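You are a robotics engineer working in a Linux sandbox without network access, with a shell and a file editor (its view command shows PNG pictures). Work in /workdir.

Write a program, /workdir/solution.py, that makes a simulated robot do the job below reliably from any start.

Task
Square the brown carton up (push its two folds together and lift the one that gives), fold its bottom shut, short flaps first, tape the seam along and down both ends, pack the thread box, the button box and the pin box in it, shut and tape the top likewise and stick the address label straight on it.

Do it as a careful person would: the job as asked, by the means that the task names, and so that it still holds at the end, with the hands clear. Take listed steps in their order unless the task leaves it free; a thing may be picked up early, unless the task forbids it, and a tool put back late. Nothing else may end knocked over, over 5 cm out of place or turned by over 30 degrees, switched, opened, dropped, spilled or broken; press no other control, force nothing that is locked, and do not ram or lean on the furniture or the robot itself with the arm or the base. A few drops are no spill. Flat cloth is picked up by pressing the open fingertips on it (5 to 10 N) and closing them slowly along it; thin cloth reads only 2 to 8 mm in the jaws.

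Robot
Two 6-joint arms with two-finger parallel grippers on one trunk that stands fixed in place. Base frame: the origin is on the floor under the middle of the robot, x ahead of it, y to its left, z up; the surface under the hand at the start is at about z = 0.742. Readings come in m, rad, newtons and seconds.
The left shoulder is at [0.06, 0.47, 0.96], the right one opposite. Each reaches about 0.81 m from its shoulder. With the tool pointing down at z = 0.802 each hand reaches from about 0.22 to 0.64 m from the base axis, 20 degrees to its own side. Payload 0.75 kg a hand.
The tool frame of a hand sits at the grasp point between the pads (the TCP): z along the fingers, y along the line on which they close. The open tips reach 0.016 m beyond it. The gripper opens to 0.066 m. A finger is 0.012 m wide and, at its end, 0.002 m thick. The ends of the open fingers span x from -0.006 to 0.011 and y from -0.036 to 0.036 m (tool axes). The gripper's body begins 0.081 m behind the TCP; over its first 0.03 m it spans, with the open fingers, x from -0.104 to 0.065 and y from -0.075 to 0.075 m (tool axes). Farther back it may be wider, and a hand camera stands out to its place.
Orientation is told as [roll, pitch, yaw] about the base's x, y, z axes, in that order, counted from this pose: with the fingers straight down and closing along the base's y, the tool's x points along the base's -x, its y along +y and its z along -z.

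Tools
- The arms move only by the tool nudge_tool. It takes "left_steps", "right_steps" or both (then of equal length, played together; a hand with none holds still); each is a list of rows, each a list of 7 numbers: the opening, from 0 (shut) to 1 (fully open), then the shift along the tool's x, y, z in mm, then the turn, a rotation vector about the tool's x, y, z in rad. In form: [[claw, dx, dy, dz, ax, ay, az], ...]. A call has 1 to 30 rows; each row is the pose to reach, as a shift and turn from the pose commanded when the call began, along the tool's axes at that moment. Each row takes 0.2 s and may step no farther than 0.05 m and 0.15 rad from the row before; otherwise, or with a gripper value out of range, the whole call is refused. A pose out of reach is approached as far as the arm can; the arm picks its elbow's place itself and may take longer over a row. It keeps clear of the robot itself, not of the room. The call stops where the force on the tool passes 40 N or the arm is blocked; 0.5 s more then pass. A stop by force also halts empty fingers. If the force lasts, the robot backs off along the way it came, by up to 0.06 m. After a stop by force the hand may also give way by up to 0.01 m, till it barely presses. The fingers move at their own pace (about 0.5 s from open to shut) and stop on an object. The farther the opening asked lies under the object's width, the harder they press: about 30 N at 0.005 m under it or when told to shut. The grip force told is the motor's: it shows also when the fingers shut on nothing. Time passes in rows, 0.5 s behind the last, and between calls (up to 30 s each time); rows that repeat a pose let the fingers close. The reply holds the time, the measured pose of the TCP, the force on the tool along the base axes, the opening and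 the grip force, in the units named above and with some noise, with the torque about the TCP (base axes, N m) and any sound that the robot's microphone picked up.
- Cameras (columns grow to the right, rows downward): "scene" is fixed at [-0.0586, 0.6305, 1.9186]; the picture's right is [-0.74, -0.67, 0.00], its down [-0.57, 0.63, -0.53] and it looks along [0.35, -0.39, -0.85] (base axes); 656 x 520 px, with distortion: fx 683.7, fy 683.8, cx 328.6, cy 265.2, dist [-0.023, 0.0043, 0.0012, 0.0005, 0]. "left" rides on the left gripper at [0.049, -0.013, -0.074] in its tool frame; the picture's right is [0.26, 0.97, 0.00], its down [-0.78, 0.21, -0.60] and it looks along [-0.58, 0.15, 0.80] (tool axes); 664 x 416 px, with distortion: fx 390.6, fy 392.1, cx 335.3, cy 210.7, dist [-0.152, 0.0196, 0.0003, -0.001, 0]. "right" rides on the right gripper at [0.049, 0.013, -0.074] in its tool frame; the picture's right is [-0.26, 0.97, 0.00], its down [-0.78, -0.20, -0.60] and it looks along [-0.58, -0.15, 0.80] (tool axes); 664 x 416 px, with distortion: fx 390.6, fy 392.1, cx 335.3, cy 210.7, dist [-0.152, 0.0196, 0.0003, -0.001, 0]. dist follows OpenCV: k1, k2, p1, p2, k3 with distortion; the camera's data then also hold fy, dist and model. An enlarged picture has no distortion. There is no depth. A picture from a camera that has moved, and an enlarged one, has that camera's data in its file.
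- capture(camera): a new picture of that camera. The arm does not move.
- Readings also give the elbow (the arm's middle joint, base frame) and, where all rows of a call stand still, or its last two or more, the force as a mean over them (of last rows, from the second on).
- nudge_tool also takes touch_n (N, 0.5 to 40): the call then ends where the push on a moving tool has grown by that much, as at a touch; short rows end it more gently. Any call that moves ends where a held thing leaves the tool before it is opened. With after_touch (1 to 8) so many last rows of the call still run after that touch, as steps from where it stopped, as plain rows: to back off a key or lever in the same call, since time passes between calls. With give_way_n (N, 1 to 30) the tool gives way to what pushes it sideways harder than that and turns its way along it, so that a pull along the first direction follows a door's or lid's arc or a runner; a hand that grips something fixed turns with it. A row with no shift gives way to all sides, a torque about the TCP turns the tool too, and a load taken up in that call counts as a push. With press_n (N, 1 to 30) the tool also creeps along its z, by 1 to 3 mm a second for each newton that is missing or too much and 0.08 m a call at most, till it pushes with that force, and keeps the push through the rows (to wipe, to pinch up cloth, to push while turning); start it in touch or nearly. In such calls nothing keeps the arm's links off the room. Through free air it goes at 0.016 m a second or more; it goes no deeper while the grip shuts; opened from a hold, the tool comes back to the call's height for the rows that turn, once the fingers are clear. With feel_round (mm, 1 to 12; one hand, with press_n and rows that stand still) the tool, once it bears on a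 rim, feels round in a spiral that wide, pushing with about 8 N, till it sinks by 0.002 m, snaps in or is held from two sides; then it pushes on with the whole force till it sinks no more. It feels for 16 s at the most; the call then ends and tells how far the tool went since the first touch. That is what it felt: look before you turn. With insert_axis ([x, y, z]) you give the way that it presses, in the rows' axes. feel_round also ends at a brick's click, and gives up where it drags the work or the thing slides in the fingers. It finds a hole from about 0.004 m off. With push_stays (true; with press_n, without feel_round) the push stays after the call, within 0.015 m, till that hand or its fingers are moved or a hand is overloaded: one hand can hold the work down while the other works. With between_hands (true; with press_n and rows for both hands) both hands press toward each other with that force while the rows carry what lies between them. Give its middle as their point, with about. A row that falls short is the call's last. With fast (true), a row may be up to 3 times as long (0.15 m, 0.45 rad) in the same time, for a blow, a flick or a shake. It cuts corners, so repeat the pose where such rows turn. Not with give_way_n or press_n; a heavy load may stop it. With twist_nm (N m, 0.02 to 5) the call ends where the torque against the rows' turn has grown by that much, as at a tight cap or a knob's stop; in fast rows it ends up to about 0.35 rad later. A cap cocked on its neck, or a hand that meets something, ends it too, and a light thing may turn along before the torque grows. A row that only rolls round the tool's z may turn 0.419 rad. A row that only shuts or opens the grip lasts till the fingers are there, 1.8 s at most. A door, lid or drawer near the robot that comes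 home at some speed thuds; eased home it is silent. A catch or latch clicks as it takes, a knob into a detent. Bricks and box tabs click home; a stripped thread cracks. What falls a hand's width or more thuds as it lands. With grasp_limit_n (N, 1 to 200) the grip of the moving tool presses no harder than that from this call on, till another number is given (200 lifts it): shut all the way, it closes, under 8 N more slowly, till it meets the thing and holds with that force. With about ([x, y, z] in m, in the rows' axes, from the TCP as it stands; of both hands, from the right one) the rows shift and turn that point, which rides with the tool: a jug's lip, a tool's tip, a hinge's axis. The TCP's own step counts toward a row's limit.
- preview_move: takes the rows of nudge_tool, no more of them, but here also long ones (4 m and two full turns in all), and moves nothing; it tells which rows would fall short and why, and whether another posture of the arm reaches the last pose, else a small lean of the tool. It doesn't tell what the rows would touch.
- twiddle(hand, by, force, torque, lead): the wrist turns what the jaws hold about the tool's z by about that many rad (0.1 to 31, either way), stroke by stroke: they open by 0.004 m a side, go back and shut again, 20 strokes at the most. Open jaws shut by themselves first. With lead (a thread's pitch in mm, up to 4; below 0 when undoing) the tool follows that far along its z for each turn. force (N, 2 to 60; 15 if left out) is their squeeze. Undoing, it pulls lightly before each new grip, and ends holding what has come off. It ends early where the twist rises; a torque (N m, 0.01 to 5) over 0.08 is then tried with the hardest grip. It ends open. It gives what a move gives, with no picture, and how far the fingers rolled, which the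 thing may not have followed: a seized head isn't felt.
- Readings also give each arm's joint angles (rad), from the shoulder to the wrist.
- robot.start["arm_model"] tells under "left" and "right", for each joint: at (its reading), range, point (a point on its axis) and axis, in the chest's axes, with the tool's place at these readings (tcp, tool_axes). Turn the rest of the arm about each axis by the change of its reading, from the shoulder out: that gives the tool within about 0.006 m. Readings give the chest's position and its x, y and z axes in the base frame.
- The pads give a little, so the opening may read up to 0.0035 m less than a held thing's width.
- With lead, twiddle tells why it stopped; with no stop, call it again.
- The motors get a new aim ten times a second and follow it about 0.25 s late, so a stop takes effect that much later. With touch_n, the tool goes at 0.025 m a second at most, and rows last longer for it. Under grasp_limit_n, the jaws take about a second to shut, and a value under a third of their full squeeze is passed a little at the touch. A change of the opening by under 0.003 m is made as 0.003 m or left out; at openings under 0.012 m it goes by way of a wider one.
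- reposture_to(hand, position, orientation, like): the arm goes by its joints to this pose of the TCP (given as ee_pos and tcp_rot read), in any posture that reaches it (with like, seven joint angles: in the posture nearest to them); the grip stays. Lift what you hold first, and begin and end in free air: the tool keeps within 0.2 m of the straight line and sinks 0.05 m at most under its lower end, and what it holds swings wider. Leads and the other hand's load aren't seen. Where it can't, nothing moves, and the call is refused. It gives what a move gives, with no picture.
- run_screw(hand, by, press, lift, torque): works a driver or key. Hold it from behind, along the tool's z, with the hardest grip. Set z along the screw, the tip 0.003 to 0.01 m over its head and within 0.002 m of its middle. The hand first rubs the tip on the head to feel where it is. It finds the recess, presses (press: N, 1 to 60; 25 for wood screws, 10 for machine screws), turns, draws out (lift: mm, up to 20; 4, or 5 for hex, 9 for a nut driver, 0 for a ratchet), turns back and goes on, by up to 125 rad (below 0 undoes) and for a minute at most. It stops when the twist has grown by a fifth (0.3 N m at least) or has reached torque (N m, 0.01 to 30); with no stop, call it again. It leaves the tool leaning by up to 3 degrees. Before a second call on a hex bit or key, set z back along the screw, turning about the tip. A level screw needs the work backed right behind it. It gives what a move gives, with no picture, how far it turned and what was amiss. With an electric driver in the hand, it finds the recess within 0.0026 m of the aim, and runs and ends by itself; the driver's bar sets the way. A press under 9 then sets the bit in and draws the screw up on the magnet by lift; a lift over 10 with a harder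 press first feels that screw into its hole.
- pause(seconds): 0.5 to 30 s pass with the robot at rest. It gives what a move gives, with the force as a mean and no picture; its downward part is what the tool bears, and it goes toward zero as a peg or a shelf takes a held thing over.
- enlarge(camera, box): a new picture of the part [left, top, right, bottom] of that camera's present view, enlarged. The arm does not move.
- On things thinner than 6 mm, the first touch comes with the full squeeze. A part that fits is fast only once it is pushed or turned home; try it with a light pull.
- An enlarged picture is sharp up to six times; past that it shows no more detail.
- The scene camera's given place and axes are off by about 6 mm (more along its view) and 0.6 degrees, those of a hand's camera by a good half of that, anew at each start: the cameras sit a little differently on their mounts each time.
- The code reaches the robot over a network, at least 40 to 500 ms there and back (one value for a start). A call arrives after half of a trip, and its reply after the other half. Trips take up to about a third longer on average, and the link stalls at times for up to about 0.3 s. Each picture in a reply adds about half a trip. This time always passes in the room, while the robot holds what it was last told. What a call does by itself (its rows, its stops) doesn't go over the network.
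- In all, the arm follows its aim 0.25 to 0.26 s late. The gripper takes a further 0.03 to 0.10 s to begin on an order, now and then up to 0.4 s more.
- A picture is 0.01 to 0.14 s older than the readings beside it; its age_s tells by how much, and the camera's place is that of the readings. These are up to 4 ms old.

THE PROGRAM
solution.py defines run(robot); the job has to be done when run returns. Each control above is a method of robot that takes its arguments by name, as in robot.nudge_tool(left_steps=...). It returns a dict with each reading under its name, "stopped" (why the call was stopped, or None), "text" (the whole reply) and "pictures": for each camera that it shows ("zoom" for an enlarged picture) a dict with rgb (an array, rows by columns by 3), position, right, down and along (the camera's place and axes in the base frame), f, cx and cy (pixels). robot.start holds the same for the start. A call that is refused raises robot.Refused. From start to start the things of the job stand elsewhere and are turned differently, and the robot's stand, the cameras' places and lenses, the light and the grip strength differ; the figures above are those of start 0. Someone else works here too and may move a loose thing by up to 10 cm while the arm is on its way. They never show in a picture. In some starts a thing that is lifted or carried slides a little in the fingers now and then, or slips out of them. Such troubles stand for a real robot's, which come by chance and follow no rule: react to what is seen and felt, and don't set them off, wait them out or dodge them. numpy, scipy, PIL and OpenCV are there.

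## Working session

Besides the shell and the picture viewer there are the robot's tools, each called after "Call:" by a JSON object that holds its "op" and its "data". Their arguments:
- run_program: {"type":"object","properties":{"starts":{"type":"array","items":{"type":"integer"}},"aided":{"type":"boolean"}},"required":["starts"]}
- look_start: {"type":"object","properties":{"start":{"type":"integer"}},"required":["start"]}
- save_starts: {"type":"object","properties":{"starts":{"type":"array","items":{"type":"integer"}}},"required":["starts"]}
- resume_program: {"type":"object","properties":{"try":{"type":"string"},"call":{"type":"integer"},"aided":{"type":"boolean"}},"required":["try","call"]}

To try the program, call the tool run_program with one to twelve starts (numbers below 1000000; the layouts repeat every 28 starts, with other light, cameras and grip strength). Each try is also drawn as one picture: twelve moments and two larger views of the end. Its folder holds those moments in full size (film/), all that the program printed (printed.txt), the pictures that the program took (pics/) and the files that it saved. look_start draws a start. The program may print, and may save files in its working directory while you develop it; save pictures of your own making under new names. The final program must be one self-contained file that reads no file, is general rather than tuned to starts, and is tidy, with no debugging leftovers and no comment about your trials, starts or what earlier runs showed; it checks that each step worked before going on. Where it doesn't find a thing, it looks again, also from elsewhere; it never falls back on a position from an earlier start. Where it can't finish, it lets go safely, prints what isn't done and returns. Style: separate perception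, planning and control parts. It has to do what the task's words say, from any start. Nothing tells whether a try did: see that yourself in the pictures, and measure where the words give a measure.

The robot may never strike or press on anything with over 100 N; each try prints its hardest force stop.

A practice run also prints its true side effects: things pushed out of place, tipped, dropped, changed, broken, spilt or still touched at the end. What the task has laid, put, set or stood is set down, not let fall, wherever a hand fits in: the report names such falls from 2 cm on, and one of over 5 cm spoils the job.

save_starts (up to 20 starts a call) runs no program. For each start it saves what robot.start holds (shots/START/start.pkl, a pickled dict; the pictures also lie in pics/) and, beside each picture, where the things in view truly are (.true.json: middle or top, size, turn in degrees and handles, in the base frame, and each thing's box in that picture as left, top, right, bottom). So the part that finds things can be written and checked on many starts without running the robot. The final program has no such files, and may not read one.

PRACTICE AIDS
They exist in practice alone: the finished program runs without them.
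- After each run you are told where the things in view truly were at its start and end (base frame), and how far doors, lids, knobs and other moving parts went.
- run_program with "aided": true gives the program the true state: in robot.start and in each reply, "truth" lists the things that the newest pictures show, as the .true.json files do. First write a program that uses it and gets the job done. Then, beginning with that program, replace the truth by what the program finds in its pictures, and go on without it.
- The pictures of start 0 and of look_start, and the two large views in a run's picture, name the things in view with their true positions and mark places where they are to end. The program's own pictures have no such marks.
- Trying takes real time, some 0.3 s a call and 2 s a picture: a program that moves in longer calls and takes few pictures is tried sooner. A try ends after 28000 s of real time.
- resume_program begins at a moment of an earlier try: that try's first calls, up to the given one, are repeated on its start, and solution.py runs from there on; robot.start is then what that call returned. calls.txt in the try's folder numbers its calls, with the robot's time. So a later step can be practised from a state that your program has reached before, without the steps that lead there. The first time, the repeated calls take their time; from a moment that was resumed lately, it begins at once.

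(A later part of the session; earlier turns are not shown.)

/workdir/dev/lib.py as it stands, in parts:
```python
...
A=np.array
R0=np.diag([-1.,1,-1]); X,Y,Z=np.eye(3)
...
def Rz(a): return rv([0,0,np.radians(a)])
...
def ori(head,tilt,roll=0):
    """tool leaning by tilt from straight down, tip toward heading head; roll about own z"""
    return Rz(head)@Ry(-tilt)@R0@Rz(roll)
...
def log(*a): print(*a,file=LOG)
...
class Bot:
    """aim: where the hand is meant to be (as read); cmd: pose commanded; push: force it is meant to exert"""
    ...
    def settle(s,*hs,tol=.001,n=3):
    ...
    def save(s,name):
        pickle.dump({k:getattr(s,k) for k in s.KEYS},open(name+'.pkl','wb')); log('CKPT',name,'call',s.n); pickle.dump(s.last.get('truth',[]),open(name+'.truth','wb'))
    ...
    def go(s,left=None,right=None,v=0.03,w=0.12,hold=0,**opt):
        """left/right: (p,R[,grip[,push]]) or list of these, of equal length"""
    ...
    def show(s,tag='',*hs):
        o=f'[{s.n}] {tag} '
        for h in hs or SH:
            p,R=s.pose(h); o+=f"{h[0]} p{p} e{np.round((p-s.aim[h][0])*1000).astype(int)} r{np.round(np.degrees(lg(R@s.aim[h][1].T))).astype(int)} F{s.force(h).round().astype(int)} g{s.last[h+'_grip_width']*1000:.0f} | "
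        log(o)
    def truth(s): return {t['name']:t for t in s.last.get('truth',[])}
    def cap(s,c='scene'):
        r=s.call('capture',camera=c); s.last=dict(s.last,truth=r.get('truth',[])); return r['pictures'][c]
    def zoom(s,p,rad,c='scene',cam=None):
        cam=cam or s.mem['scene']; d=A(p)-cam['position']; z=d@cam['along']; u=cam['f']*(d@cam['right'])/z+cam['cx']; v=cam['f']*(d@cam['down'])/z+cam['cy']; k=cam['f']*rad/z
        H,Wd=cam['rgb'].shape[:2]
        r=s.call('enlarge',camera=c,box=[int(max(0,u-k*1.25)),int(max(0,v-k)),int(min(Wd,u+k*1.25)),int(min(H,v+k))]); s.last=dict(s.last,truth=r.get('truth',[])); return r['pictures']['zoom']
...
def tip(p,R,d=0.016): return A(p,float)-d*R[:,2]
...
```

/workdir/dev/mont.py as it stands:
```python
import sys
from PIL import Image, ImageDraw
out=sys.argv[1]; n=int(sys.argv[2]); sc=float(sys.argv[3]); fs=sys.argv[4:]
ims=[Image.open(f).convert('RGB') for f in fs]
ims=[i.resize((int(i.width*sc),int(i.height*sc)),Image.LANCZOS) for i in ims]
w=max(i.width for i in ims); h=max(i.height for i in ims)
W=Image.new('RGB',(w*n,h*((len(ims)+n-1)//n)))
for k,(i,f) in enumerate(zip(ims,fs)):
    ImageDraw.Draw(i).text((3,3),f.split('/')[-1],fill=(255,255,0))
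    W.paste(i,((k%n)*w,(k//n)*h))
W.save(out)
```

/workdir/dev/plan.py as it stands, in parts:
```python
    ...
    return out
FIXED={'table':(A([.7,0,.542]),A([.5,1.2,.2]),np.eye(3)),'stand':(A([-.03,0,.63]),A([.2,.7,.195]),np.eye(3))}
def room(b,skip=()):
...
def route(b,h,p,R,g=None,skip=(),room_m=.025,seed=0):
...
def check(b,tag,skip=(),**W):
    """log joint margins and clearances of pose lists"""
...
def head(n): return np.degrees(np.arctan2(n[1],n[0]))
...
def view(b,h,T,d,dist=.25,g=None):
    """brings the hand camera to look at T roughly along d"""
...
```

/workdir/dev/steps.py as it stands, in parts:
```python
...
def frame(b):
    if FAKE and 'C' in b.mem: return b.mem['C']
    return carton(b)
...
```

View /workdir/view/a.png

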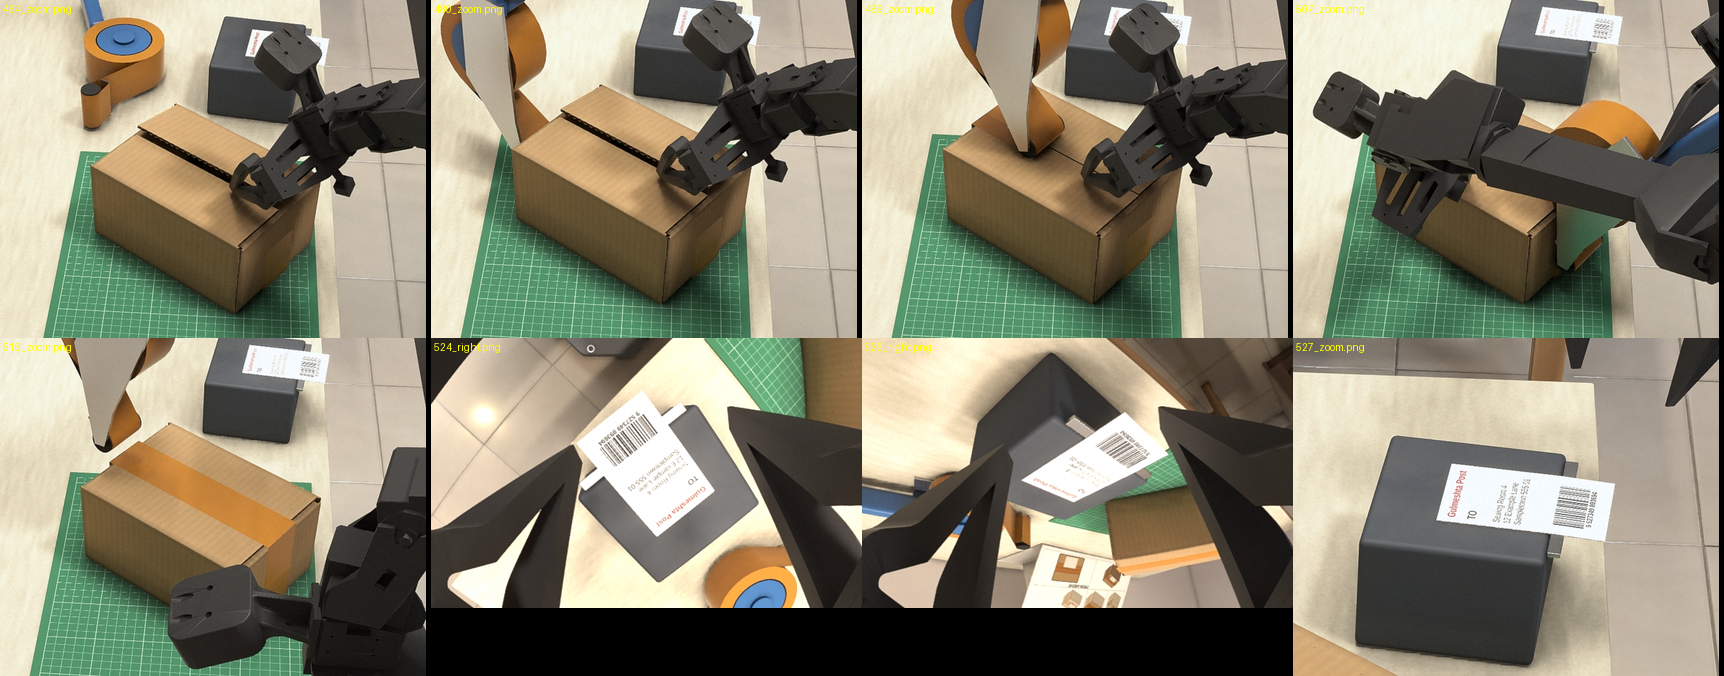

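```bash
cd /workdir
python - <<'E'
import json,glob
for f in sorted(glob.glob('/workdir/runs/052_start15/pics/52[47]*.json')): print(f,open(f).read()[:600])
import pickle
r=pickle.load(open('/workdir/runs/052_start15/put.truth','rb'))
for t in r: print(t)
E
python dev/mont.py view/a.png 2 1.3 runs/052_start15/pics/524_right.png runs/052_start15/pics/526_right.png runs/052_start15/pics/527_zoom.png runs/052_start15/pics/516_zoom.png; ls runs/052_start15/pics | tail -8; ls runs/052_start15/film
```

```text
/workdir/runs/052_start15/pics/524_right.json {"position": [0.3046, -0.3213, 1.002], "right": [0.6495, 0.7406, 0.1721], "down": [0.7081, -0.6717, 0.2177], "along": [0.2768, -0.0195, -0.9607], "f": 390.6, "cx": 335.3, "cy": 210.7, "fy": 392.1, "dist": [-0.152, 0.0196, 0.0003, -0.001, 0], "model": "radial", "age_s": 0.025}
/workdir/runs/052_start15/pics/527_zoom.json {"position": [0.4352, 0.7721, 1.5016], "right": [-0.998, -0.0635, 0.0], "down": [-0.0485, 0.7616, -0.6462], "along": [0.041, -0.6449, -0.7631], "f": 3163.2, "cx": -60.8, "cy": 1264.6, "age_s": 0.037}
{'name': 'brown carton', 'centre': [0.49, 0.016, 0.792], 'size': [0.2, 0.096, 0.004], 'yaw': -36.0, 'tilt': 90, 'foot_top_z': [0.744, 0.84]}
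{'name': 'address label', 'centre': [0.354, -0.325, 0.815], 'size': [0.062, 0.1, 0.0], 'yaw': -98.0, 'tilt': 0, 'foot_top_z': [0.814, 0.816]}
{'name': 'blue tape gun', 'centre': [0.592, -0.386, 0.769], 'size': [0.307, 0.125, 0.058], 'yaw': 101.0, 'tilt': 0, 'foot_top_z': [0.74, 0.798], 'handles': [[0.627, -0.475, 0.769]]}
{'name': 'label feeder', 'centre': [0.386, -0.329, 0.777], 'size': [0.12, 0.118, 0.075], 'yaw': -98.0, 'tilt': 0, 'foot_top_z': [0.74, 0.815]}
{'name': 'cuff block', 'centre': [0.685, -0.77, 0.753], 'size': [0.052, 0.022, 0.026], 'yaw': -8.0, 'tilt': 0, 'foot_top_z': [0.74, 0.766]}
{'name': 'brown carton right wall', 'centre': [0.53, -0.102, 0.792], 'moves': 'turns', 'axis': [0.0, 0.0, -1.0], 'pivot': [0.57, -0.044, 0.792], 'now': 89.6, 'shut_open': [90.0, 0.0]}
{'name': 'brown carton right top flap', 'centre': [0.502, -0.081, 0.836], 'handles': [[0.479, -0.065, 0.836]], 'moves': 'turns', 'axis': [-0.58, -0.81, 0.0], 'pivot': [0.531, -0.102, 0.836], 'now': 90.0, 'shut_open': [90.0, 0.0]}
{'name': 'brown carton right bottom flap', 'centre': [0.502, -0.081, 0.747], 'handles': [[0.492, -0.047, 0.747]], 'moves': 'turns', 'axis': [0.58, 0.81, 0.0], 'pivot': [0.531, -0.102, 0.748], 'now': 89.7, 'shut_open': [90.0, 0.0]}
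{'name': 'brown carton back wall', 'centre': [0.406, -0.1, 0.792], 'moves': 'turns', 'axis': [0.0, 0.0, -1.0], 'pivot': [0.488, -0.158, 0.792], 'now': 90.4, 'shut_open': [90.0, 0.0]}
{'name': 'brown carton back top flap', 'centre': [0.427, -0.072, 0.84], 'handles': [[0.443, -0.05, 0.84]], 'moves': 'turns', 'axis': [-0.81, 0.59, 0.0], 'pivot': [0.406, -0.1, 0.84], 'now': 90.3, 'shut_open': [90.0, 0.0]}
{'name': 'facing block', 'centre': [0.66, -0.854, 0.753], 'size': [0.042, 0.044, 0.026], 'yaw': -60.0, 'tilt': 0, 'foot_top_z': [0.74, 0.766]}
{'name': 'brown carton back bottom flap', 'centre': [0.427, -0.072, 0.744], 'handles': [[0.469, -0.069, 0.744]], 'moves': 'turns', 'axis': [0.81, -0.59, 0.0], 'pivot': [0.406, -0.1, 0.744], 'now': 90.0, 'shut_open': [90.0, 0.0]}
{'name': 'sleeve block', 'centre': [0.759, -0.84, 0.753], 'size': [0.07, 0.048, 0.026], 'yaw': -76.0, 'tilt': 0, 'foot_top_z': [0.74, 0.766]}
{'name': 'brown carton left wall', 'centre': [0.366, 0.018, 0.792], 'moves': 'turns', 'axis': [0.0, 0.0, -1.0], 'pivot': [0.326, -0.04, 0.792], 'now': 89.6, 'shut_open': [90.0, 0.0]}
{'name': 'brown carton left top flap', 'centre': [0.395, -0.003, 0.836], 'handles': [[0.417, -0.019, 0.836]], 'moves': 'turns', 'axis': [0.58, 0.81, 0.0], 'pivot': [0.366, 0.018, 0.836], 'now': 90.0, 'shut_open': [90.0, 0.0]}
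522_scene.json
522_scene.png
524_right.json
524_right.png
526_right.json
526_right.png
527_zoom.json
527_zoom.png
00_376s.png
01_420s.png
02_498s.png
03_557s.png
04_616s.png
05_626s.png
06_632s.png
07_638s.png
08_662s.png
09_667s.png
10_693s.png
11_719s.png
```

View /workdir/view/a.png

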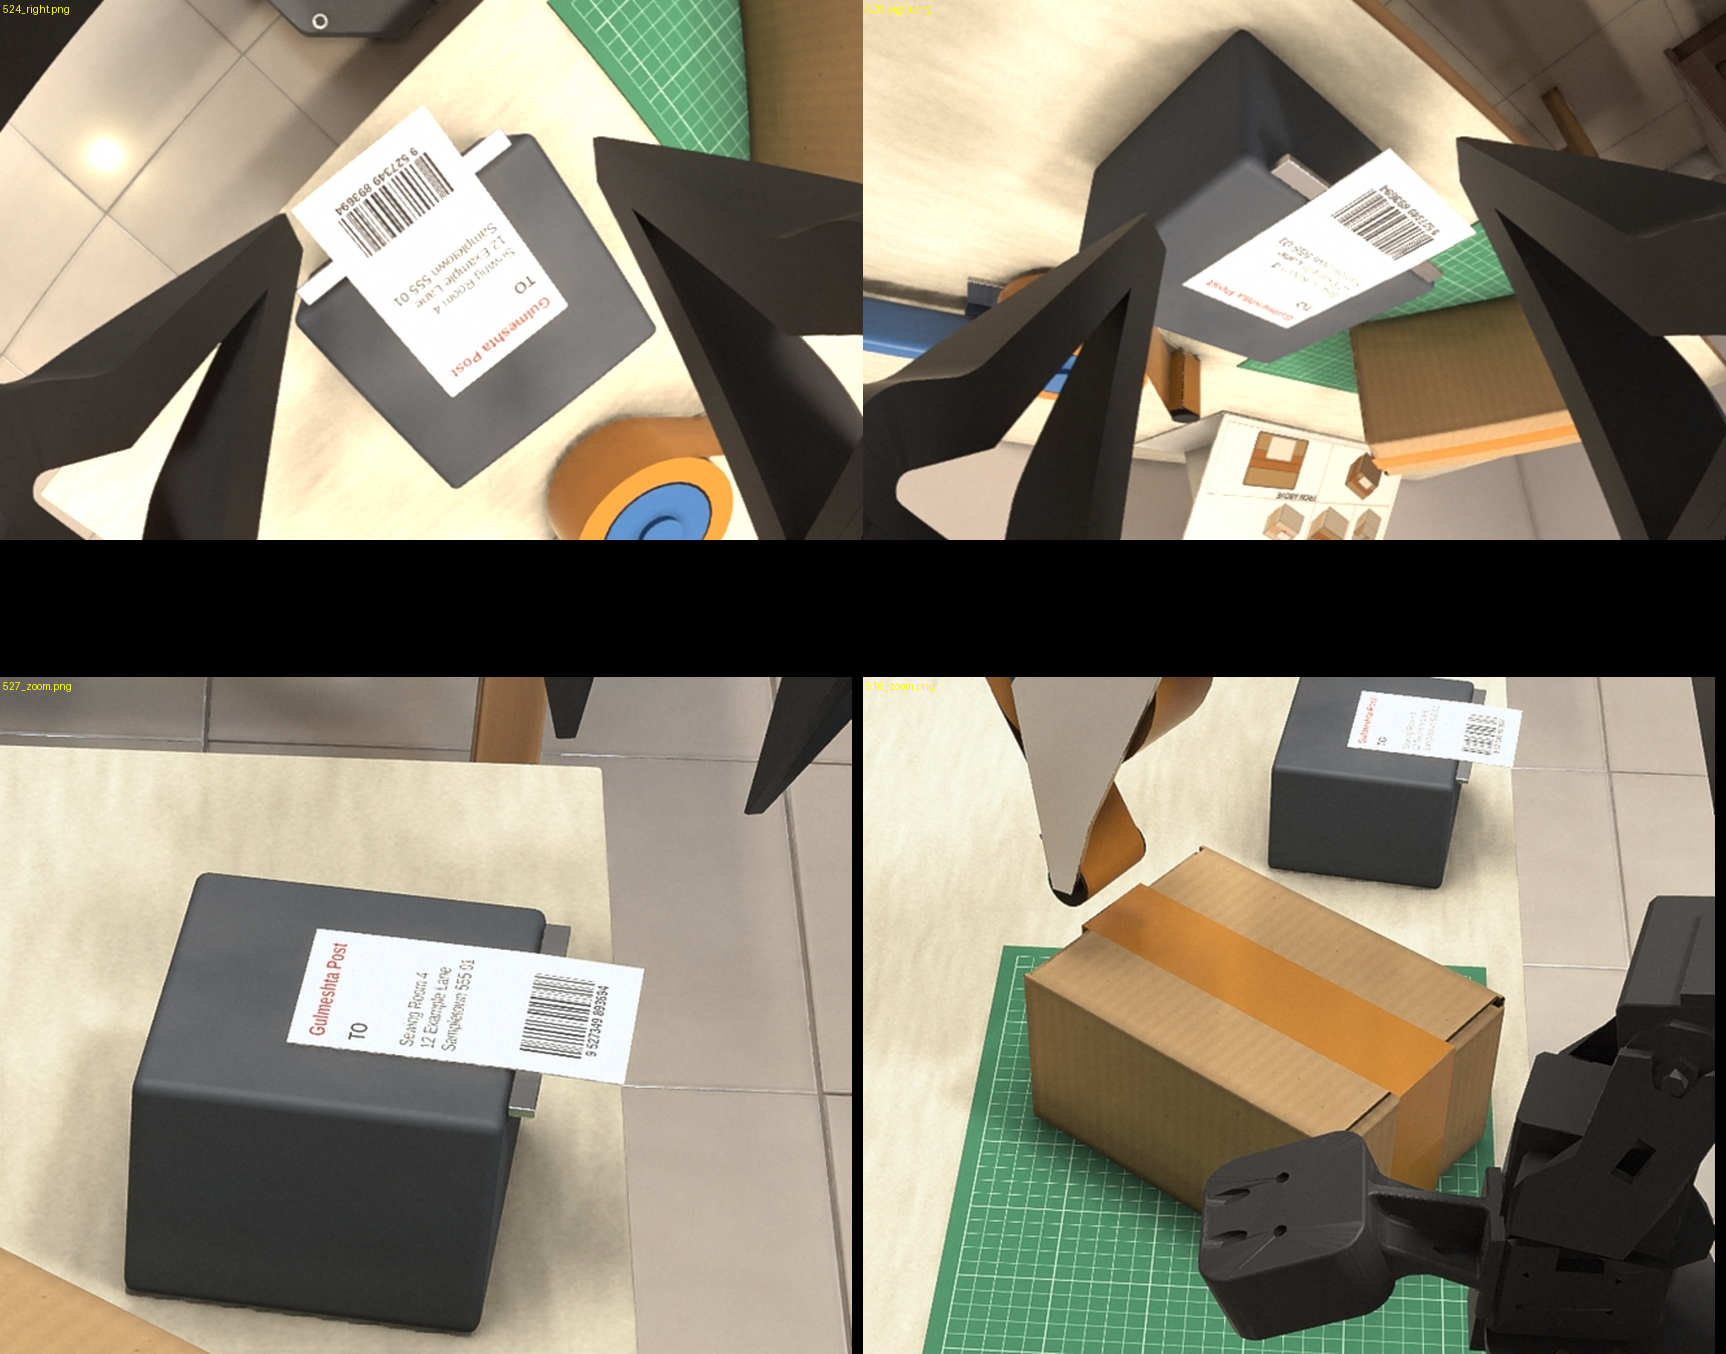

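```bash
cd /workdir; python - <<'E'
import json,glob
d=json.load(open('shots/0/pics/000_scene.true.json')); print(d.keys())
for t in d['things']:
    if 'carton' not in t['name'] or 'inside' in t['name']: print(t)
for k in d:
    if k!='things': print(k,str(d[k])[:600])
print(open('start0/pics/000_scene.json').read()[:1500])
E
ls view start0/pics; grep -l leaflet runs/*/pics/*.json | head -3; ls runs/012*/pics | head -40
```

```text
dict_keys(['time_s', 'things'])
{'name': 'thread box', 'centre': [0.337, 0.288, 0.758], 'size': [0.105, 0.052, 0.034], 'yaw': 83.0, 'tilt': 1, 'foot_top_z': [0.74, 0.776], 'box': [278, 317, 324, 356]}
{'name': 'brown carton inside', 'top': [0.371, 0.12, 0.815], 'size': [0.188, 0.128], 'yaw': -90.0}
{'name': 'button box', 'centre': [0.541, 0.365, 0.756], 'size': [0.082, 0.048, 0.032], 'yaw': -105.0, 'tilt': 0, 'foot_top_z': [0.74, 0.772], 'box': [164, 301, 198, 331]}
{'name': 'pin box', 'centre': [0.332, 0.458, 0.753], 'size': [0.072, 0.044, 0.026], 'yaw': 19.0, 'tilt': 0, 'foot_top_z': [0.74, 0.766], 'box': [203, 395, 252, 438]}
{'name': 'address label', 'centre': [0.343, -0.24, 0.815], 'size': [0.062, 0.1, 0.0], 'yaw': -90.0, 'tilt': 0, 'foot_top_z': [0.814, 0.816], 'box': [440, 140, 496, 183]}
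{'name': 'label feeder', 'centre': [0.376, -0.24, 0.777], 'size': [0.12, 0.118, 0.075], 'yaw': -90.0, 'tilt': 0, 'foot_top_z': [0.74, 0.815], 'box': [411, 124, 492, 203]}
{'name': 'blue tape gun', 'centre': [0.552, -0.306, 0.769], 'size': [0.307, 0.125, 0.058], 'yaw': 93.0, 'tilt': 0, 'foot_top_z': [0.74, 0.798], 'handles': [[0.574, -0.399, 0.769]], 'box': [345, 108, 407, 147]}
time_s 0.0
{"position": [-0.0586, 0.6305, 1.9186], "right": [-0.741, -0.6715, 0.0], "down": [-0.5699, 0.629, -0.5287], "along": [0.355, -0.3918, -0.8488], "f": 683.7, "cx": 328.6, "cy": 265.2, "fy": 683.8, "dist": [-0.023, 0.0043, 0.0012, 0.0005, 0], "model": "radial", "age_s": 0.082}
start0/pics:
000_left.json
000_left.png
000_right.json
000_right.png
000_scene.json
000_scene.png

view:
a.png
b.png
m0.png
m1.png
000_left.json
000_left.png
000_right.json
000_right.png
000_scene.json
000_scene.png
054_left.json
054_left.png
055_right.json
055_right.png
056_zoom.json
056_zoom.png
058_left.json
058_left.png
059_right.json
059_right.png
060_zoom.json
060_zoom.png
063_left.json
063_left.png
064_right.json
064_right.png
065_zoom.json
065_zoom.png
068_left.json
068_left.png
069_right.json
069_right.png
070_zoom.json
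070_zoom.png
072_left.json
072_left.png
073_right.json
073_right.png
074_zoom.json
074_zoom.png
077_left.json
077_left.png
078_right.json
078_right.png
```

```bash
cd /workdir; cat dev/rect.py dev/mont.py; python - <<'E'
import sys; sys.path.insert(0,'dev')
import numpy as np,cv2,json
out=[]
for n in (15,0,12,10,2,17):
    c=json.load(open(f'shots/{n}/pics/000_scene.json')); im=cv2.imread(f'shots/{n}/pics/000_scene.png'); im=np.uint8(255*(im/255.)**.6)
    im=cv2.resize(im,None,fx=1.0,fy=1.0)
    def pr(P):
        d=np.array(P,float)-c['position']; z=d@c['along']; return (int(c['f']*(d@c['right'])/z+c['cx']),int(c['f']*(d@c['down'])/z+c['cy']))
    for x,col in ((.1,(255,0,0)),(.15,(0,255,0)),(.2,(0,0,255))):
        for y in np.arange(-.6,.61,.05): cv2.circle(im,pr([x,y,.83]),2,col,-1)
    out.append(cv2.resize(im,(640,500)))
cv2.imwrite('view/a.png',np.vstack([np.hstack(out[:3]),np.hstack(out[3:])]))
E
```

```text
import json,sys,numpy as np,cv2
def cam(f):
    c=json.load(open(f[:-4]+'.json')); c={k:(np.array(v) if isinstance(v,list) else v) for k,v in c.items()}; c['rgb']=cv2.imread(f); return c
def proj(c,P):
    d=P-c['position']; z=d@c['along']; x=d@c['right']/z; y=d@c['down']/z
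    if c.get('dist') is not None:
        k1,k2,p1,p2,k3=c['dist']; r=x*x+y*y; k=1+k1*r+k2*r*r+k3*r**3; x,y=x*k+2*p1*x*y+p2*(r+2*x*x),y*k+p1*(r+2*y*y)+2*p2*x*y
    return np.stack([c['f']*x+c['cx'],c.get('fy',c['f'])*y+c['cy']],-1)
def rect(c,O,a,b,w,h,res,grid=.01):
    i,j=np.meshgrid(np.arange(-w,w,res),np.arange(h,-h,-res)); uv=proj(c,O+i[...,None]*a+j[...,None]*b).astype('f4')
    im=cv2.remap(c['rgb'],uv[...,0],uv[...,1],cv2.INTER_LINEAR)
    if grid:
        for t in np.arange(-40,41):
            x=int(round((t*grid+w)/res)); y=int(round((h-t*grid)/res)); col=(0,0,255) if t==0 else (0,0,0) if t%5==0 else (110,110,110)
            if 0<=x<im.shape[1]: im[::3,x]=col
            if 0<=y<im.shape[0]: im[y,::3]=col
    return im
import sys
from PIL import Image, ImageDraw
out=sys.argv[1]; n=int(sys.argv[2]); sc=float(sys.argv[3]); fs=sys.argv[4:]
ims=[Image.open(f).convert('RGB') for f in fs]
ims=[i.resize((int(i.width*sc),int(i.height*sc)),Image.LANCZOS) for i in ims]
w=max(i.width for i in ims); h=max(i.height for i in ims)
W=Image.new('RGB',(w*n,h*((len(ims)+n-1)//n)))
for k,(i,f) in enumerate(zip(ims,fs)):
    ImageDraw.Draw(i).text((3,3),f.split('/')[-1],fill=(255,255,0))
    W.paste(i,((k%n)*w,(k//n)*h))
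W.save(out)
```

View /workdir/view/a.png

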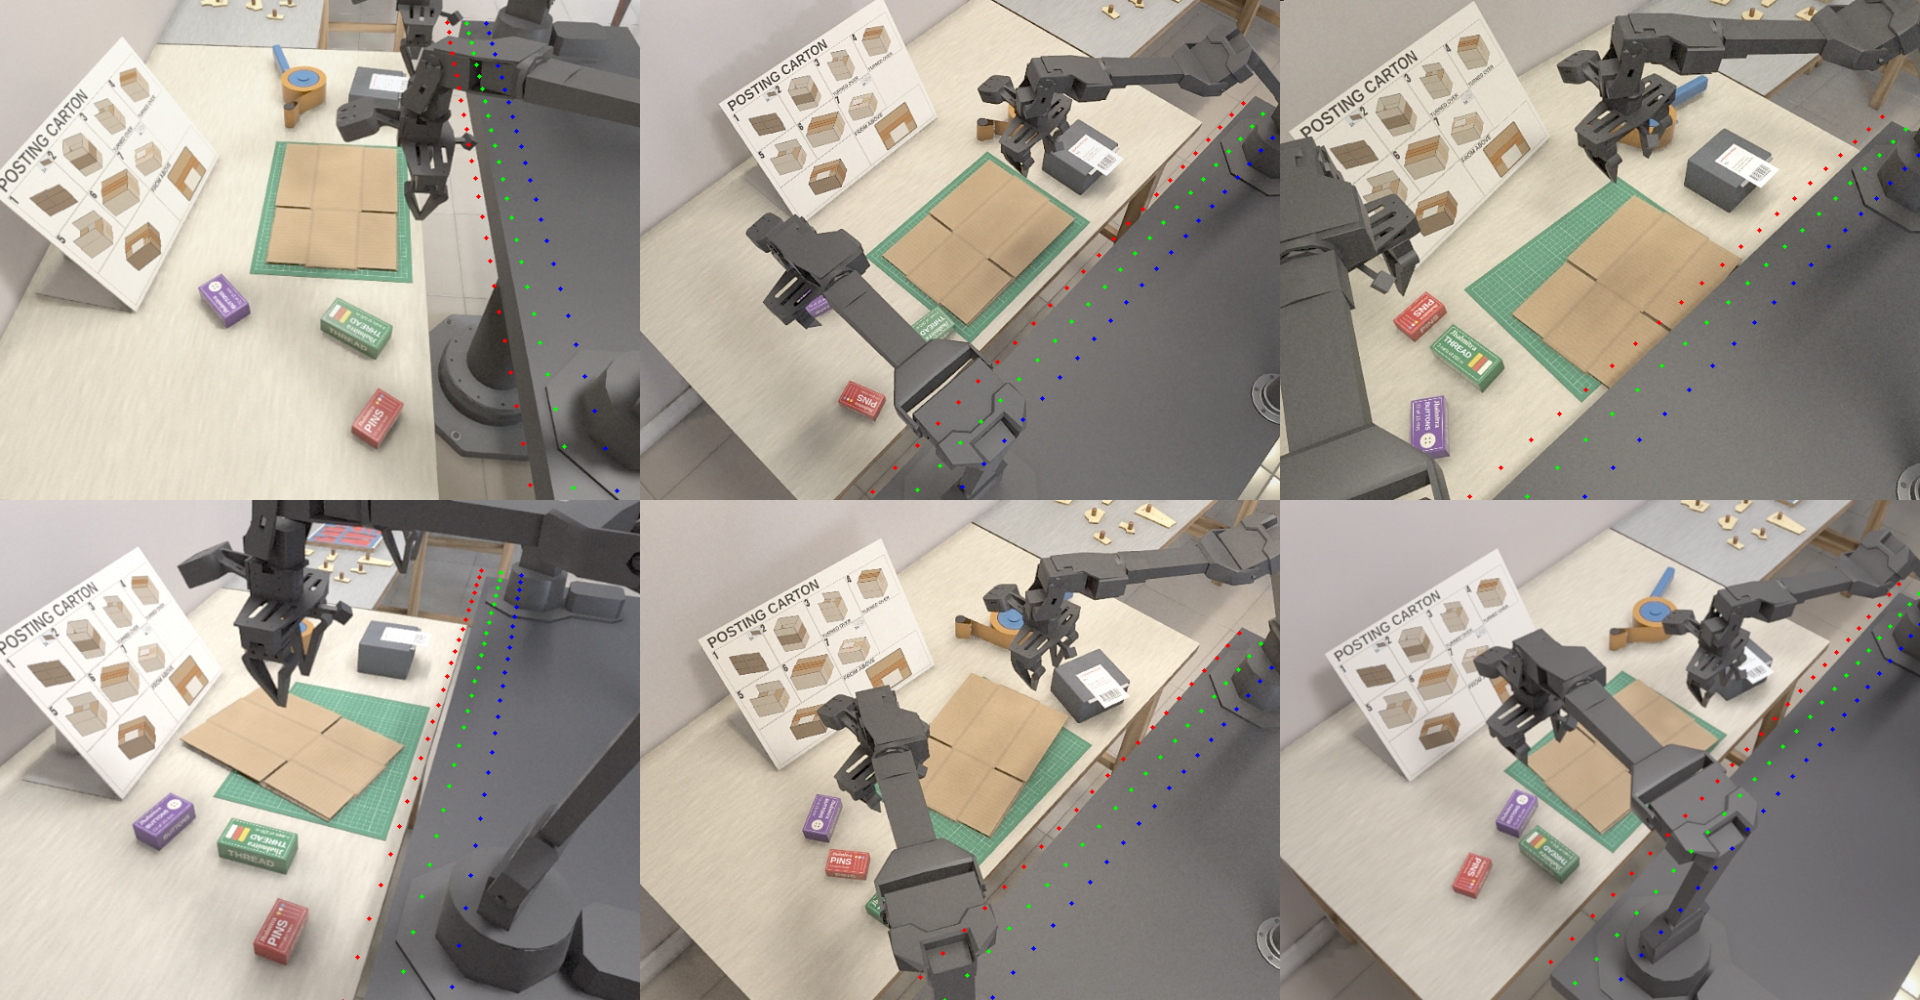

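```bash
cd /workdir; sed -i "s/'stand':(A(\[-.03,0,.63\]),A(\[.2,.7,.195\])/'stand':(A([-.022,0,.633]),A([.2,.7,.2])/" dev/plan.py; cat >> dev/steps.py <<'E'
def lab(b,tag,P,rad=.1):
    b.zoom(P,rad); b.show(tag,'right'); t=b.truth().get('address label'); log('     ',t and {k:t[k] for k in ('centre','yaw','tilt','size','foot_top_z')})
def take_label(b,c,yaw,t=50,depth=.014,roll=90):
    l=Rz(yaw+90)[:,0]; R=ori(head(l),90-t,roll); P=tip(c-(.05-depth)*l,R)
    check(b,'label',right=[(P,R,1.)]); route(b,'right',P+.05*Z,R,1.); b.settle('right'); b.cap('right'); b.go(right=(P,R),v=.01); b.settle('right'); lab(b,'at',c); b.cap('right')
    b.go(right=(P,R,.3),hold=2); lab(b,'half',c); b.go(right=(P,R,0),hold=4); lab(b,'shut',c); b.cap('right')
    return P,R,l
E
cat > solution.py <<'E'
import sys; sys.path.insert(0,'/workdir/dev')
from steps import *
def run(robot):
    b=Bot(robot,'/workdir/runs/052_start15/put.pkl'); C,u,v=frame(b)
    view(b,'right',C+.1*u-.04*Z,-u-.6*Z+.6*v,.22,1.); view(b,'left',C-.1*u-.04*Z,u-.6*Z,.2,1.); route(b,'left',A([.35,.4,1.0]),R0)
    c=A([.354,-.325,.815]); P,R,l=take_label(b,c,-98)
    for up,fw in ((.015,0),(.03,.005),(.05,.012),(.08,.03),(.13,.04)):
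        b.go(right=(P+up*Z+fw*l,R),v=.005); lab(b,f'up{up}',c+.03*Z,.12)
    b.cap('right'); b.save('label')
E
python dev/fake.py 15; cat /tmp/fake/log.txt | cut -c1-200 | grep -v centre
```

```text
   check label right margin 0.47 pitch 0.61 [(12, 'label feeder'), (14, 'stand'), (48, 'table')]
[477] at r p[ 0.309  -0.3173  0.8314] e[1 1 4] r[0 0 0] F[ 0 -1  0] g66 | 
[480] half r p[ 0.309  -0.3173  0.8314] e[1 1 4] r[0 0 0] F[ 0 -1  0] g20 | 
[482] shut r p[ 0.309  -0.3173  0.8314] e[1 1 4] r[0 0 0] F[ 0 -1  0] g0 | 
[485] up0.015 r p[ 0.313  -0.3144  0.8501] e[5 4 8] r[ 1 -1  0] F[ 0 -1  0] g0 | 
[487] up0.03 r p[ 0.3185 -0.3171  0.8653] e[5 2 8] r[ 1 -1 -1] F[ 0 -1  0] g0 | 
[489] up0.05 r p[ 0.325  -0.3188  0.8856] e[5 1 8] r[ 1 -1 -1] F[ 0 -1  0] g0 | 
[491] up0.08 r p[ 0.3421 -0.3223  0.9161] e[4 0 9] r[ 1 -1 -1] F[ 0 -1  0] g0 | Traceback (most recent call last):
  File "/workdir/dev/fake.py", line 43, in <module>
    runpy.run_path('/workdir/solution.py')['run'](Robot(int(sys.argv[1]) if len(sys.argv)>1 else 15)); print('dry run ok')
    ~~~~~~~~~~~~~~~~~~~~~~~~~~~~~~~~~~~~~~~~~~~~~^^^^^^^^^^^^^^^^^^^^^^^^^^^^^^^^^^^^^^^^^^^^^^^^^^^^
  File "/workdir/solution.py", line 8, in run
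    b.go(right=(P+up*Z+fw*l,R),v=.005); lab(b,f'up{up}',c+.03*Z,.12)
    ~~~~^^^^^^^^^^^^^^^^^^^^^^^^^^^^^^
  File "/workdir/dev/lib.py", line 113, in go
    if q2 is None or (q2<LO).any() or (q2>HI).any(): raise RuntimeError(f'{h} unreachable row {i}/{len(path[h])} {p} {q2}')
                                                     ^^^^^^^^^^^^^^^^^^^^^^^^^^^^^^^^^^^^^^^^^^^^^^^^^^^^^^^^^^^^^^^^^^^^^^
RuntimeError: right unreachable row 3/11 [ 0.3415 -0.3232  0.9254] [ 0.8183 -0.2255  2.4693 -0.9595  0.6972 -3.054 ]
```

```bash
cd /workdir; sed -i 's/take_label(b,c,-98)/take_label(b,c,-98,roll=-90)/' solution.py; python dev/fake.py 15; cat /tmp/fake/log.txt | cut -c1-200 | grep -v centre | head -3
```

```text
dry run ok
   check label right margin 0.47 pitch 0.61 [(12, 'label feeder'), (14, 'stand'), (48, 'table')]
[477] at r p[ 0.309  -0.3173  0.8314] e[1 1 4] r[0 0 0] F[ 0 -1  0] g66 | 
[480] half r p[ 0.309  -0.3173  0.8314] e[1 1 4] r[0 0 0] F[ 0 -1  0] g20 | 
```

Call:
{"op": "resume_program", "data": {"try": "052_start15", "call": 463, "aided": true}}

```text
start 15: the program ran to its end; ended at 753 s after 34 calls; force stops 0; side effects: none; picture: runs/053_start15/film.png
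truly, at the start (base frame, m): brown carton middle [0.463, 0.07, 0.744], turned -90.0 degrees; thread box middle [0.415, 0.301, 0.757], turned -29.0 degrees; brown carton inside top [0.421, 0.07, 0.815], turned -90.0 degrees; button box middle [0.637, 0.262, 0.756], turned -46.0 degrees; pin box middle [0.379, 0.451, 0.753], turned -121.0 degrees; address label middle [0.354, -0.325, 0.815], turned -98.0 degrees; brown carton back bottom flap middle [0.378, -0.07, 0.753], turned to 0.0 degrees (shut 90.0, open 0.0); brown carton left bottom flap middle [0.383, 0.1, 0.75], turned to 0.0 degrees (shut 90.0, open 0.0); brown carton front bottom flap middle [0.379, 0.07, 0.744], turned to 0.0 degrees (shut 90.0, open 0.0); brown carton back wall middle [0.462, -0.07, 0.753], turned to 178.0 degrees (shut 90.0, open 0.0); brown carton left wall middle [0.463, 0.1, 0.75], turned to 2.0 degrees (shut 90.0, open 0.0); brown carton left top flap middle [0.543, 0.099, 0.75], turned to 0.0 degrees (shut 90.0, open 0.0); brown carton back top flap middle [0.546, -0.071, 0.753], turned to 0.0 degrees (shut 90.0, open 0.0); brown carton front top flap middle [0.547, 0.069, 0.744], turned to 0.0 degrees (shut 90.0, open 0.0); label feeder middle [0.386, -0.329, 0.777], turned -98.0 degrees
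truly, at the end (base frame, m): brown carton middle [0.49, 0.016, 0.792], turned -36.0 degrees; address label middle [0.354, -0.325, 0.815], turned -98.0 degrees; label feeder middle [0.387, -0.329, 0.777], turned -98.0 degrees; brown carton back wall middle [0.406, -0.1, 0.792], turned to 90.4 degrees (shut 90.0, open 0.0); brown carton back top flap middle [0.427, -0.072, 0.84], turned to 90.3 degrees (shut 90.0, open 0.0); brown carton right top flap middle [0.502, -0.081, 0.836], turned to 90.0 degrees (shut 90.0, open 0.0); blue tape gun middle [0.593, -0.394, 0.769], turned 101.0 degrees; brown carton right wall middle [0.53, -0.102, 0.792], turned to 89.6 degrees (shut 90.0, open 0.0); brown carton back bottom flap middle [0.427, -0.072, 0.744], turned to 90.0 degrees (shut 90.0, open 0.0); brown carton left top flap middle [0.395, -0.003, 0.836], turned to 90.0 degrees (shut 90.0, open 0.0); brown carton front top flap middle [0.469, -0.013, 0.84], turned to 90.3 degrees (shut 90.0, open 0.0); brown carton left wall middle [0.366, 0.018, 0.792], turned to 89.6 degrees (shut 90.0, open 0.0)
truly, parts that move: brown carton back bottom flap turns from 90 (shut) to 0 (open) degrees: 0 at the start, 0 to 90.1 on the way, 90 at the end; brown carton left bottom flap turns from 90 (shut) to 0 (open) degrees: 0 at the start, 0 to 0 on the way, 0 at the end; brown carton front bottom flap turns from 90 (shut) to 0 (open) degrees: 0 at the start, 0 to 0 on the way, 0 at the end; brown carton back wall turns from 90 (shut) to 0 (open) degrees: 178 at the start, 90.4 to 178 on the way, 90.4 at the end; brown carton left wall turns from 90 (shut) to 0 (open) degrees: 2 at the start, 2 to 89.6 on the way, 89.6 at the end; brown carton left top flap turns from 90 (shut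) to 0 (open) degrees: 0 at the start, 0 to 90 on the way, 90 at the end; brown carton back top flap turns from 90 (shut) to 0 (open) degrees: 0 at the start, 0 to 90.3 on the way, 90.3 at the end; brown carton front top flap turns from 90 (shut) to 0 (open) degrees: 0 at the start, 0 to 90.3 on the way, 90.3 at the end
```

```bash
cd /workdir; dev/L 200 | grep -v check ; dev/V 5 .55 'zoom|right|left' 14
```

```text
/workdir/runs/053_start15
[480] at r p[ 0.3086 -0.3151  0.8316] e[0 3 4] r[0 0 1] F[ 0 -1 -7] g66 | 
      {'centre': [0.354, -0.325, 0.815], 'yaw': -98.0, 'tilt': 0, 'size': [0.062, 0.1, 0.0], 'foot_top_z': [0.814, 0.816]}
[483] half r p[ 0.3089 -0.3144  0.8322] e[1 4 5] r[0 0 1] F[ 0 -2 -4] g20 | 
      {'centre': [0.354, -0.325, 0.815], 'yaw': -98.0, 'tilt': 0, 'size': [0.062, 0.1, 0.0], 'foot_top_z': [0.814, 0.816]}
[485] shut r p[ 0.3078 -0.3127  0.8322] e[0 6 5] r[0 0 1] F[ 0  0 -5] g0 | 
      {'centre': [0.354, -0.325, 0.815], 'yaw': -98.0, 'tilt': 0, 'size': [0.062, 0.1, 0.0], 'foot_top_z': [0.814, 0.816]}
[488] up0.015 r p[ 0.3081 -0.3154  0.8454] e[0 3 3] r[0 0 1] F[ 0  0 -7] g0 | 
      {'centre': [0.354, -0.325, 0.815], 'yaw': -98.0, 'tilt': 0, 'size': [0.062, 0.1, 0.0], 'foot_top_z': [0.814, 0.816]}
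[490] up0.03 r p[ 0.3125 -0.3174  0.8597] e[-1  2  2] r[0 0 1] F[ 0  0 -7] g0 | 
      {'centre': [0.354, -0.325, 0.815], 'yaw': -98.0, 'tilt': 0, 'size': [0.062, 0.1, 0.0], 'foot_top_z': [0.814, 0.816]}
[492] up0.05 r p[ 0.32   -0.3196  0.8797] e[0 1 2] r[0 0 1] F[ 1  1 -6] g0 | 
      {'centre': [0.354, -0.325, 0.815], 'yaw': -98.0, 'tilt': 0, 'size': [0.062, 0.1, 0.0], 'foot_top_z': [0.814, 0.816]}
[494] up0.08 r p[ 0.3364 -0.3208  0.9109] e[-1  2  4] r[0 0 1] F[ 2  0 -7] g0 | 
      {'centre': [0.354, -0.325, 0.815], 'yaw': -98.0, 'tilt': 0, 'size': [0.062, 0.1, 0.0], 'foot_top_z': [0.814, 0.816]}
[496] up0.13 r p[ 0.346  -0.3212  0.9616] e[-2  3  4] r[ 1 -1  1] F[ 1  1 -7] g0 | 
      {'centre': [0.354, -0.325, 0.815], 'yaw': -98.0, 'tilt': 0, 'size': [0.062, 0.1, 0.0], 'foot_top_z': [0.814, 0.816]}
CKPT label call 497
```

View /workdir/view/a.png

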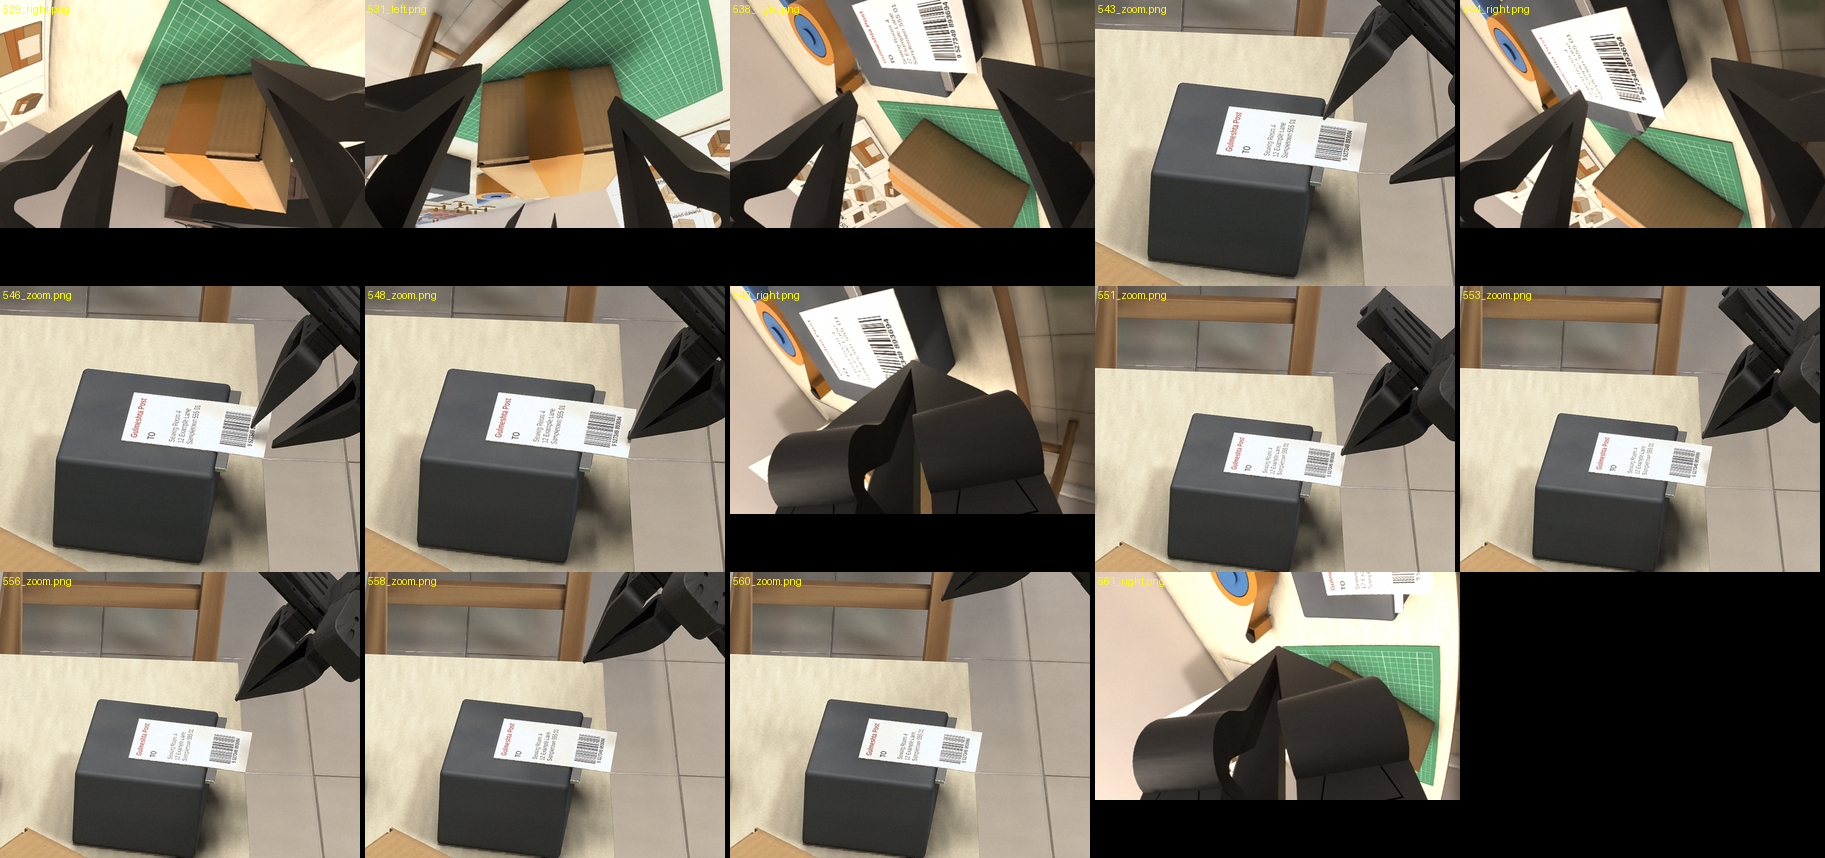

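```bash
cd /workdir; cat > solution.py <<'E'
import sys; sys.path.insert(0,'/workdir/dev')
from steps import *
def run(robot):
    b=Bot(robot,'/workdir/runs/052_start15/put.pkl'); C,u,v=frame(b)
    c=A([.354,-.325,.815]); P,R,l=take_label(b,c-.005*Z,-98,t=45,depth=.026,roll=-90)
    for up,fw in ((.015,0),(.03,.005),(.05,.012),(.08,.03),(.13,.04)):
        b.go(right=(P+up*Z+fw*l,R),v=.005); lab(b,f'up{up}',c+.03*Z,.12)
    b.cap('right'); b.save('label')
E
python dev/fake.py 15; cat /tmp/fake/log.txt | cut -c1-200 | grep -v centre | head -1
```

```text
dry run ok
   check label right margin 0.46 pitch 0.69 [(-1, 'label feeder'), (12, 'stand'), (41, 'table')]
```

Call:
{"op": "resume_program", "data": {"try": "052_start15", "call": 463, "aided": true}}

```text
start 15: the program crashed; ended at 709 s after 1 calls; force stops 0; side effects: none; picture: runs/054_start15/film.png
truly, at the start (base frame, m): brown carton middle [0.463, 0.07, 0.744], turned -90.0 degrees; thread box middle [0.415, 0.301, 0.757], turned -29.0 degrees; brown carton inside top [0.421, 0.07, 0.815], turned -90.0 degrees; button box middle [0.637, 0.262, 0.756], turned -46.0 degrees; pin box middle [0.379, 0.451, 0.753], turned -121.0 degrees; address label middle [0.354, -0.325, 0.815], turned -98.0 degrees; brown carton back bottom flap middle [0.378, -0.07, 0.753], turned to 0.0 degrees (shut 90.0, open 0.0); brown carton left bottom flap middle [0.383, 0.1, 0.75], turned to 0.0 degrees (shut 90.0, open 0.0); brown carton front bottom flap middle [0.379, 0.07, 0.744], turned to 0.0 degrees (shut 90.0, open 0.0); brown carton back wall middle [0.462, -0.07, 0.753], turned to 178.0 degrees (shut 90.0, open 0.0); brown carton left wall middle [0.463, 0.1, 0.75], turned to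 2.0 degrees (shut 90.0, open 0.0); brown carton left top flap middle [0.543, 0.099, 0.75], turned to 0.0 degrees (shut 90.0, open 0.0); brown carton back top flap middle [0.546, -0.071, 0.753], turned to 0.0 degrees (shut 90.0, open 0.0); brown carton front top flap middle [0.547, 0.069, 0.744], turned to 0.0 degrees (shut 90.0, open 0.0); label feeder middle [0.386, -0.329, 0.777], turned -98.0 degrees
truly, at the end (base frame, m): brown carton middle [0.49, 0.016, 0.792], turned -36.0 degrees; address label middle [0.354, -0.325, 0.815], turned -98.0 degrees; blue tape gun middle [0.593, -0.394, 0.769], turned 101.0 degrees; label feeder middle [0.386, -0.329, 0.777], turned -98.0 degrees; cuff block middle [0.685, -0.77, 0.753], turned -8.0 degrees; brown carton back top flap middle [0.427, -0.072, 0.84], turned to 90.3 degrees (shut 90.0, open 0.0); facing block middle [0.66, -0.854, 0.753], turned -60.0 degrees; sleeve block middle [0.759, -0.84, 0.753], turned -76.0 degrees; brown carton left wall middle [0.366, 0.018, 0.792], turned to 89.6 degrees (shut 90.0, open 0.0); brown carton left top flap middle [0.395, -0.003, 0.836], turned to 90.0 degrees (shut 90.0, open 0.0)
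truly, parts that move: brown carton back bottom flap turns from 90 (shut) to 0 (open) degrees: 0 at the start, 0 to 0 on the way, 0 at the end; brown carton left bottom flap turns from 90 (shut) to 0 (open) degrees: 0 at the start, 0 to 0 on the way, 0 at the end; brown carton front bottom flap turns from 90 (shut) to 0 (open) degrees: 0 at the start, 0 to 0 on the way, 0 at the end; brown carton back wall turns from 90 (shut) to 0 (open) degrees: 178 at the start, 178 to 178 on the way, 178 at the end; brown carton left wall turns from 90 (shut) to 0 (open) degrees: 2 at the start, 2 to 89.6 on the way, 89.6 at the end; brown carton left top flap turns from 90 (shut) to 0 (open) degrees: 0 at the start, 0 to 90 on the way, 90 at the end; brown carton back top flap turns from 90 (shut) to 0 (open) degrees: 0 at the start, 0 to 90.3 on the way, 90.3 at the end; brown carton front top flap turns from 90 (shut) to 0 (open) degrees: 0 at the start, 0 to 0 on the way, 0 at the end
Traceback (most recent call last):
  File "solution.py", line 4, in run
    b=Bot(robot,'/workdir/runs/052_start15/put.pkl'); C,u,v=frame(b)
                                                            ~~~~~^^^
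  File "/workdir/dev/steps.py", line 7, in frame
    return carton(b)
  File "/workdir/dev/plan.py", line 94, in carton
    b.cap(); note(b); T=b.truth(); W=[A(T[k]['centre']) for k in ('brown carton','brown carton back wall')]
                                        ~^^^
KeyError: 'brown carton back wall'
```

```bash
cd /workdir; dev/L 200 | grep -v check ; dev/V 4 .65 'zoom|right|left' 12
```

```text
/workdir/runs/054_start15Traceback (most recent call last):
  File "/workdir/dev/mont.py", line 6, in <module>
    w=max(i.width for i in ims); h=max(i.height for i in ims)
ValueError: max() iterable argument is empty
```

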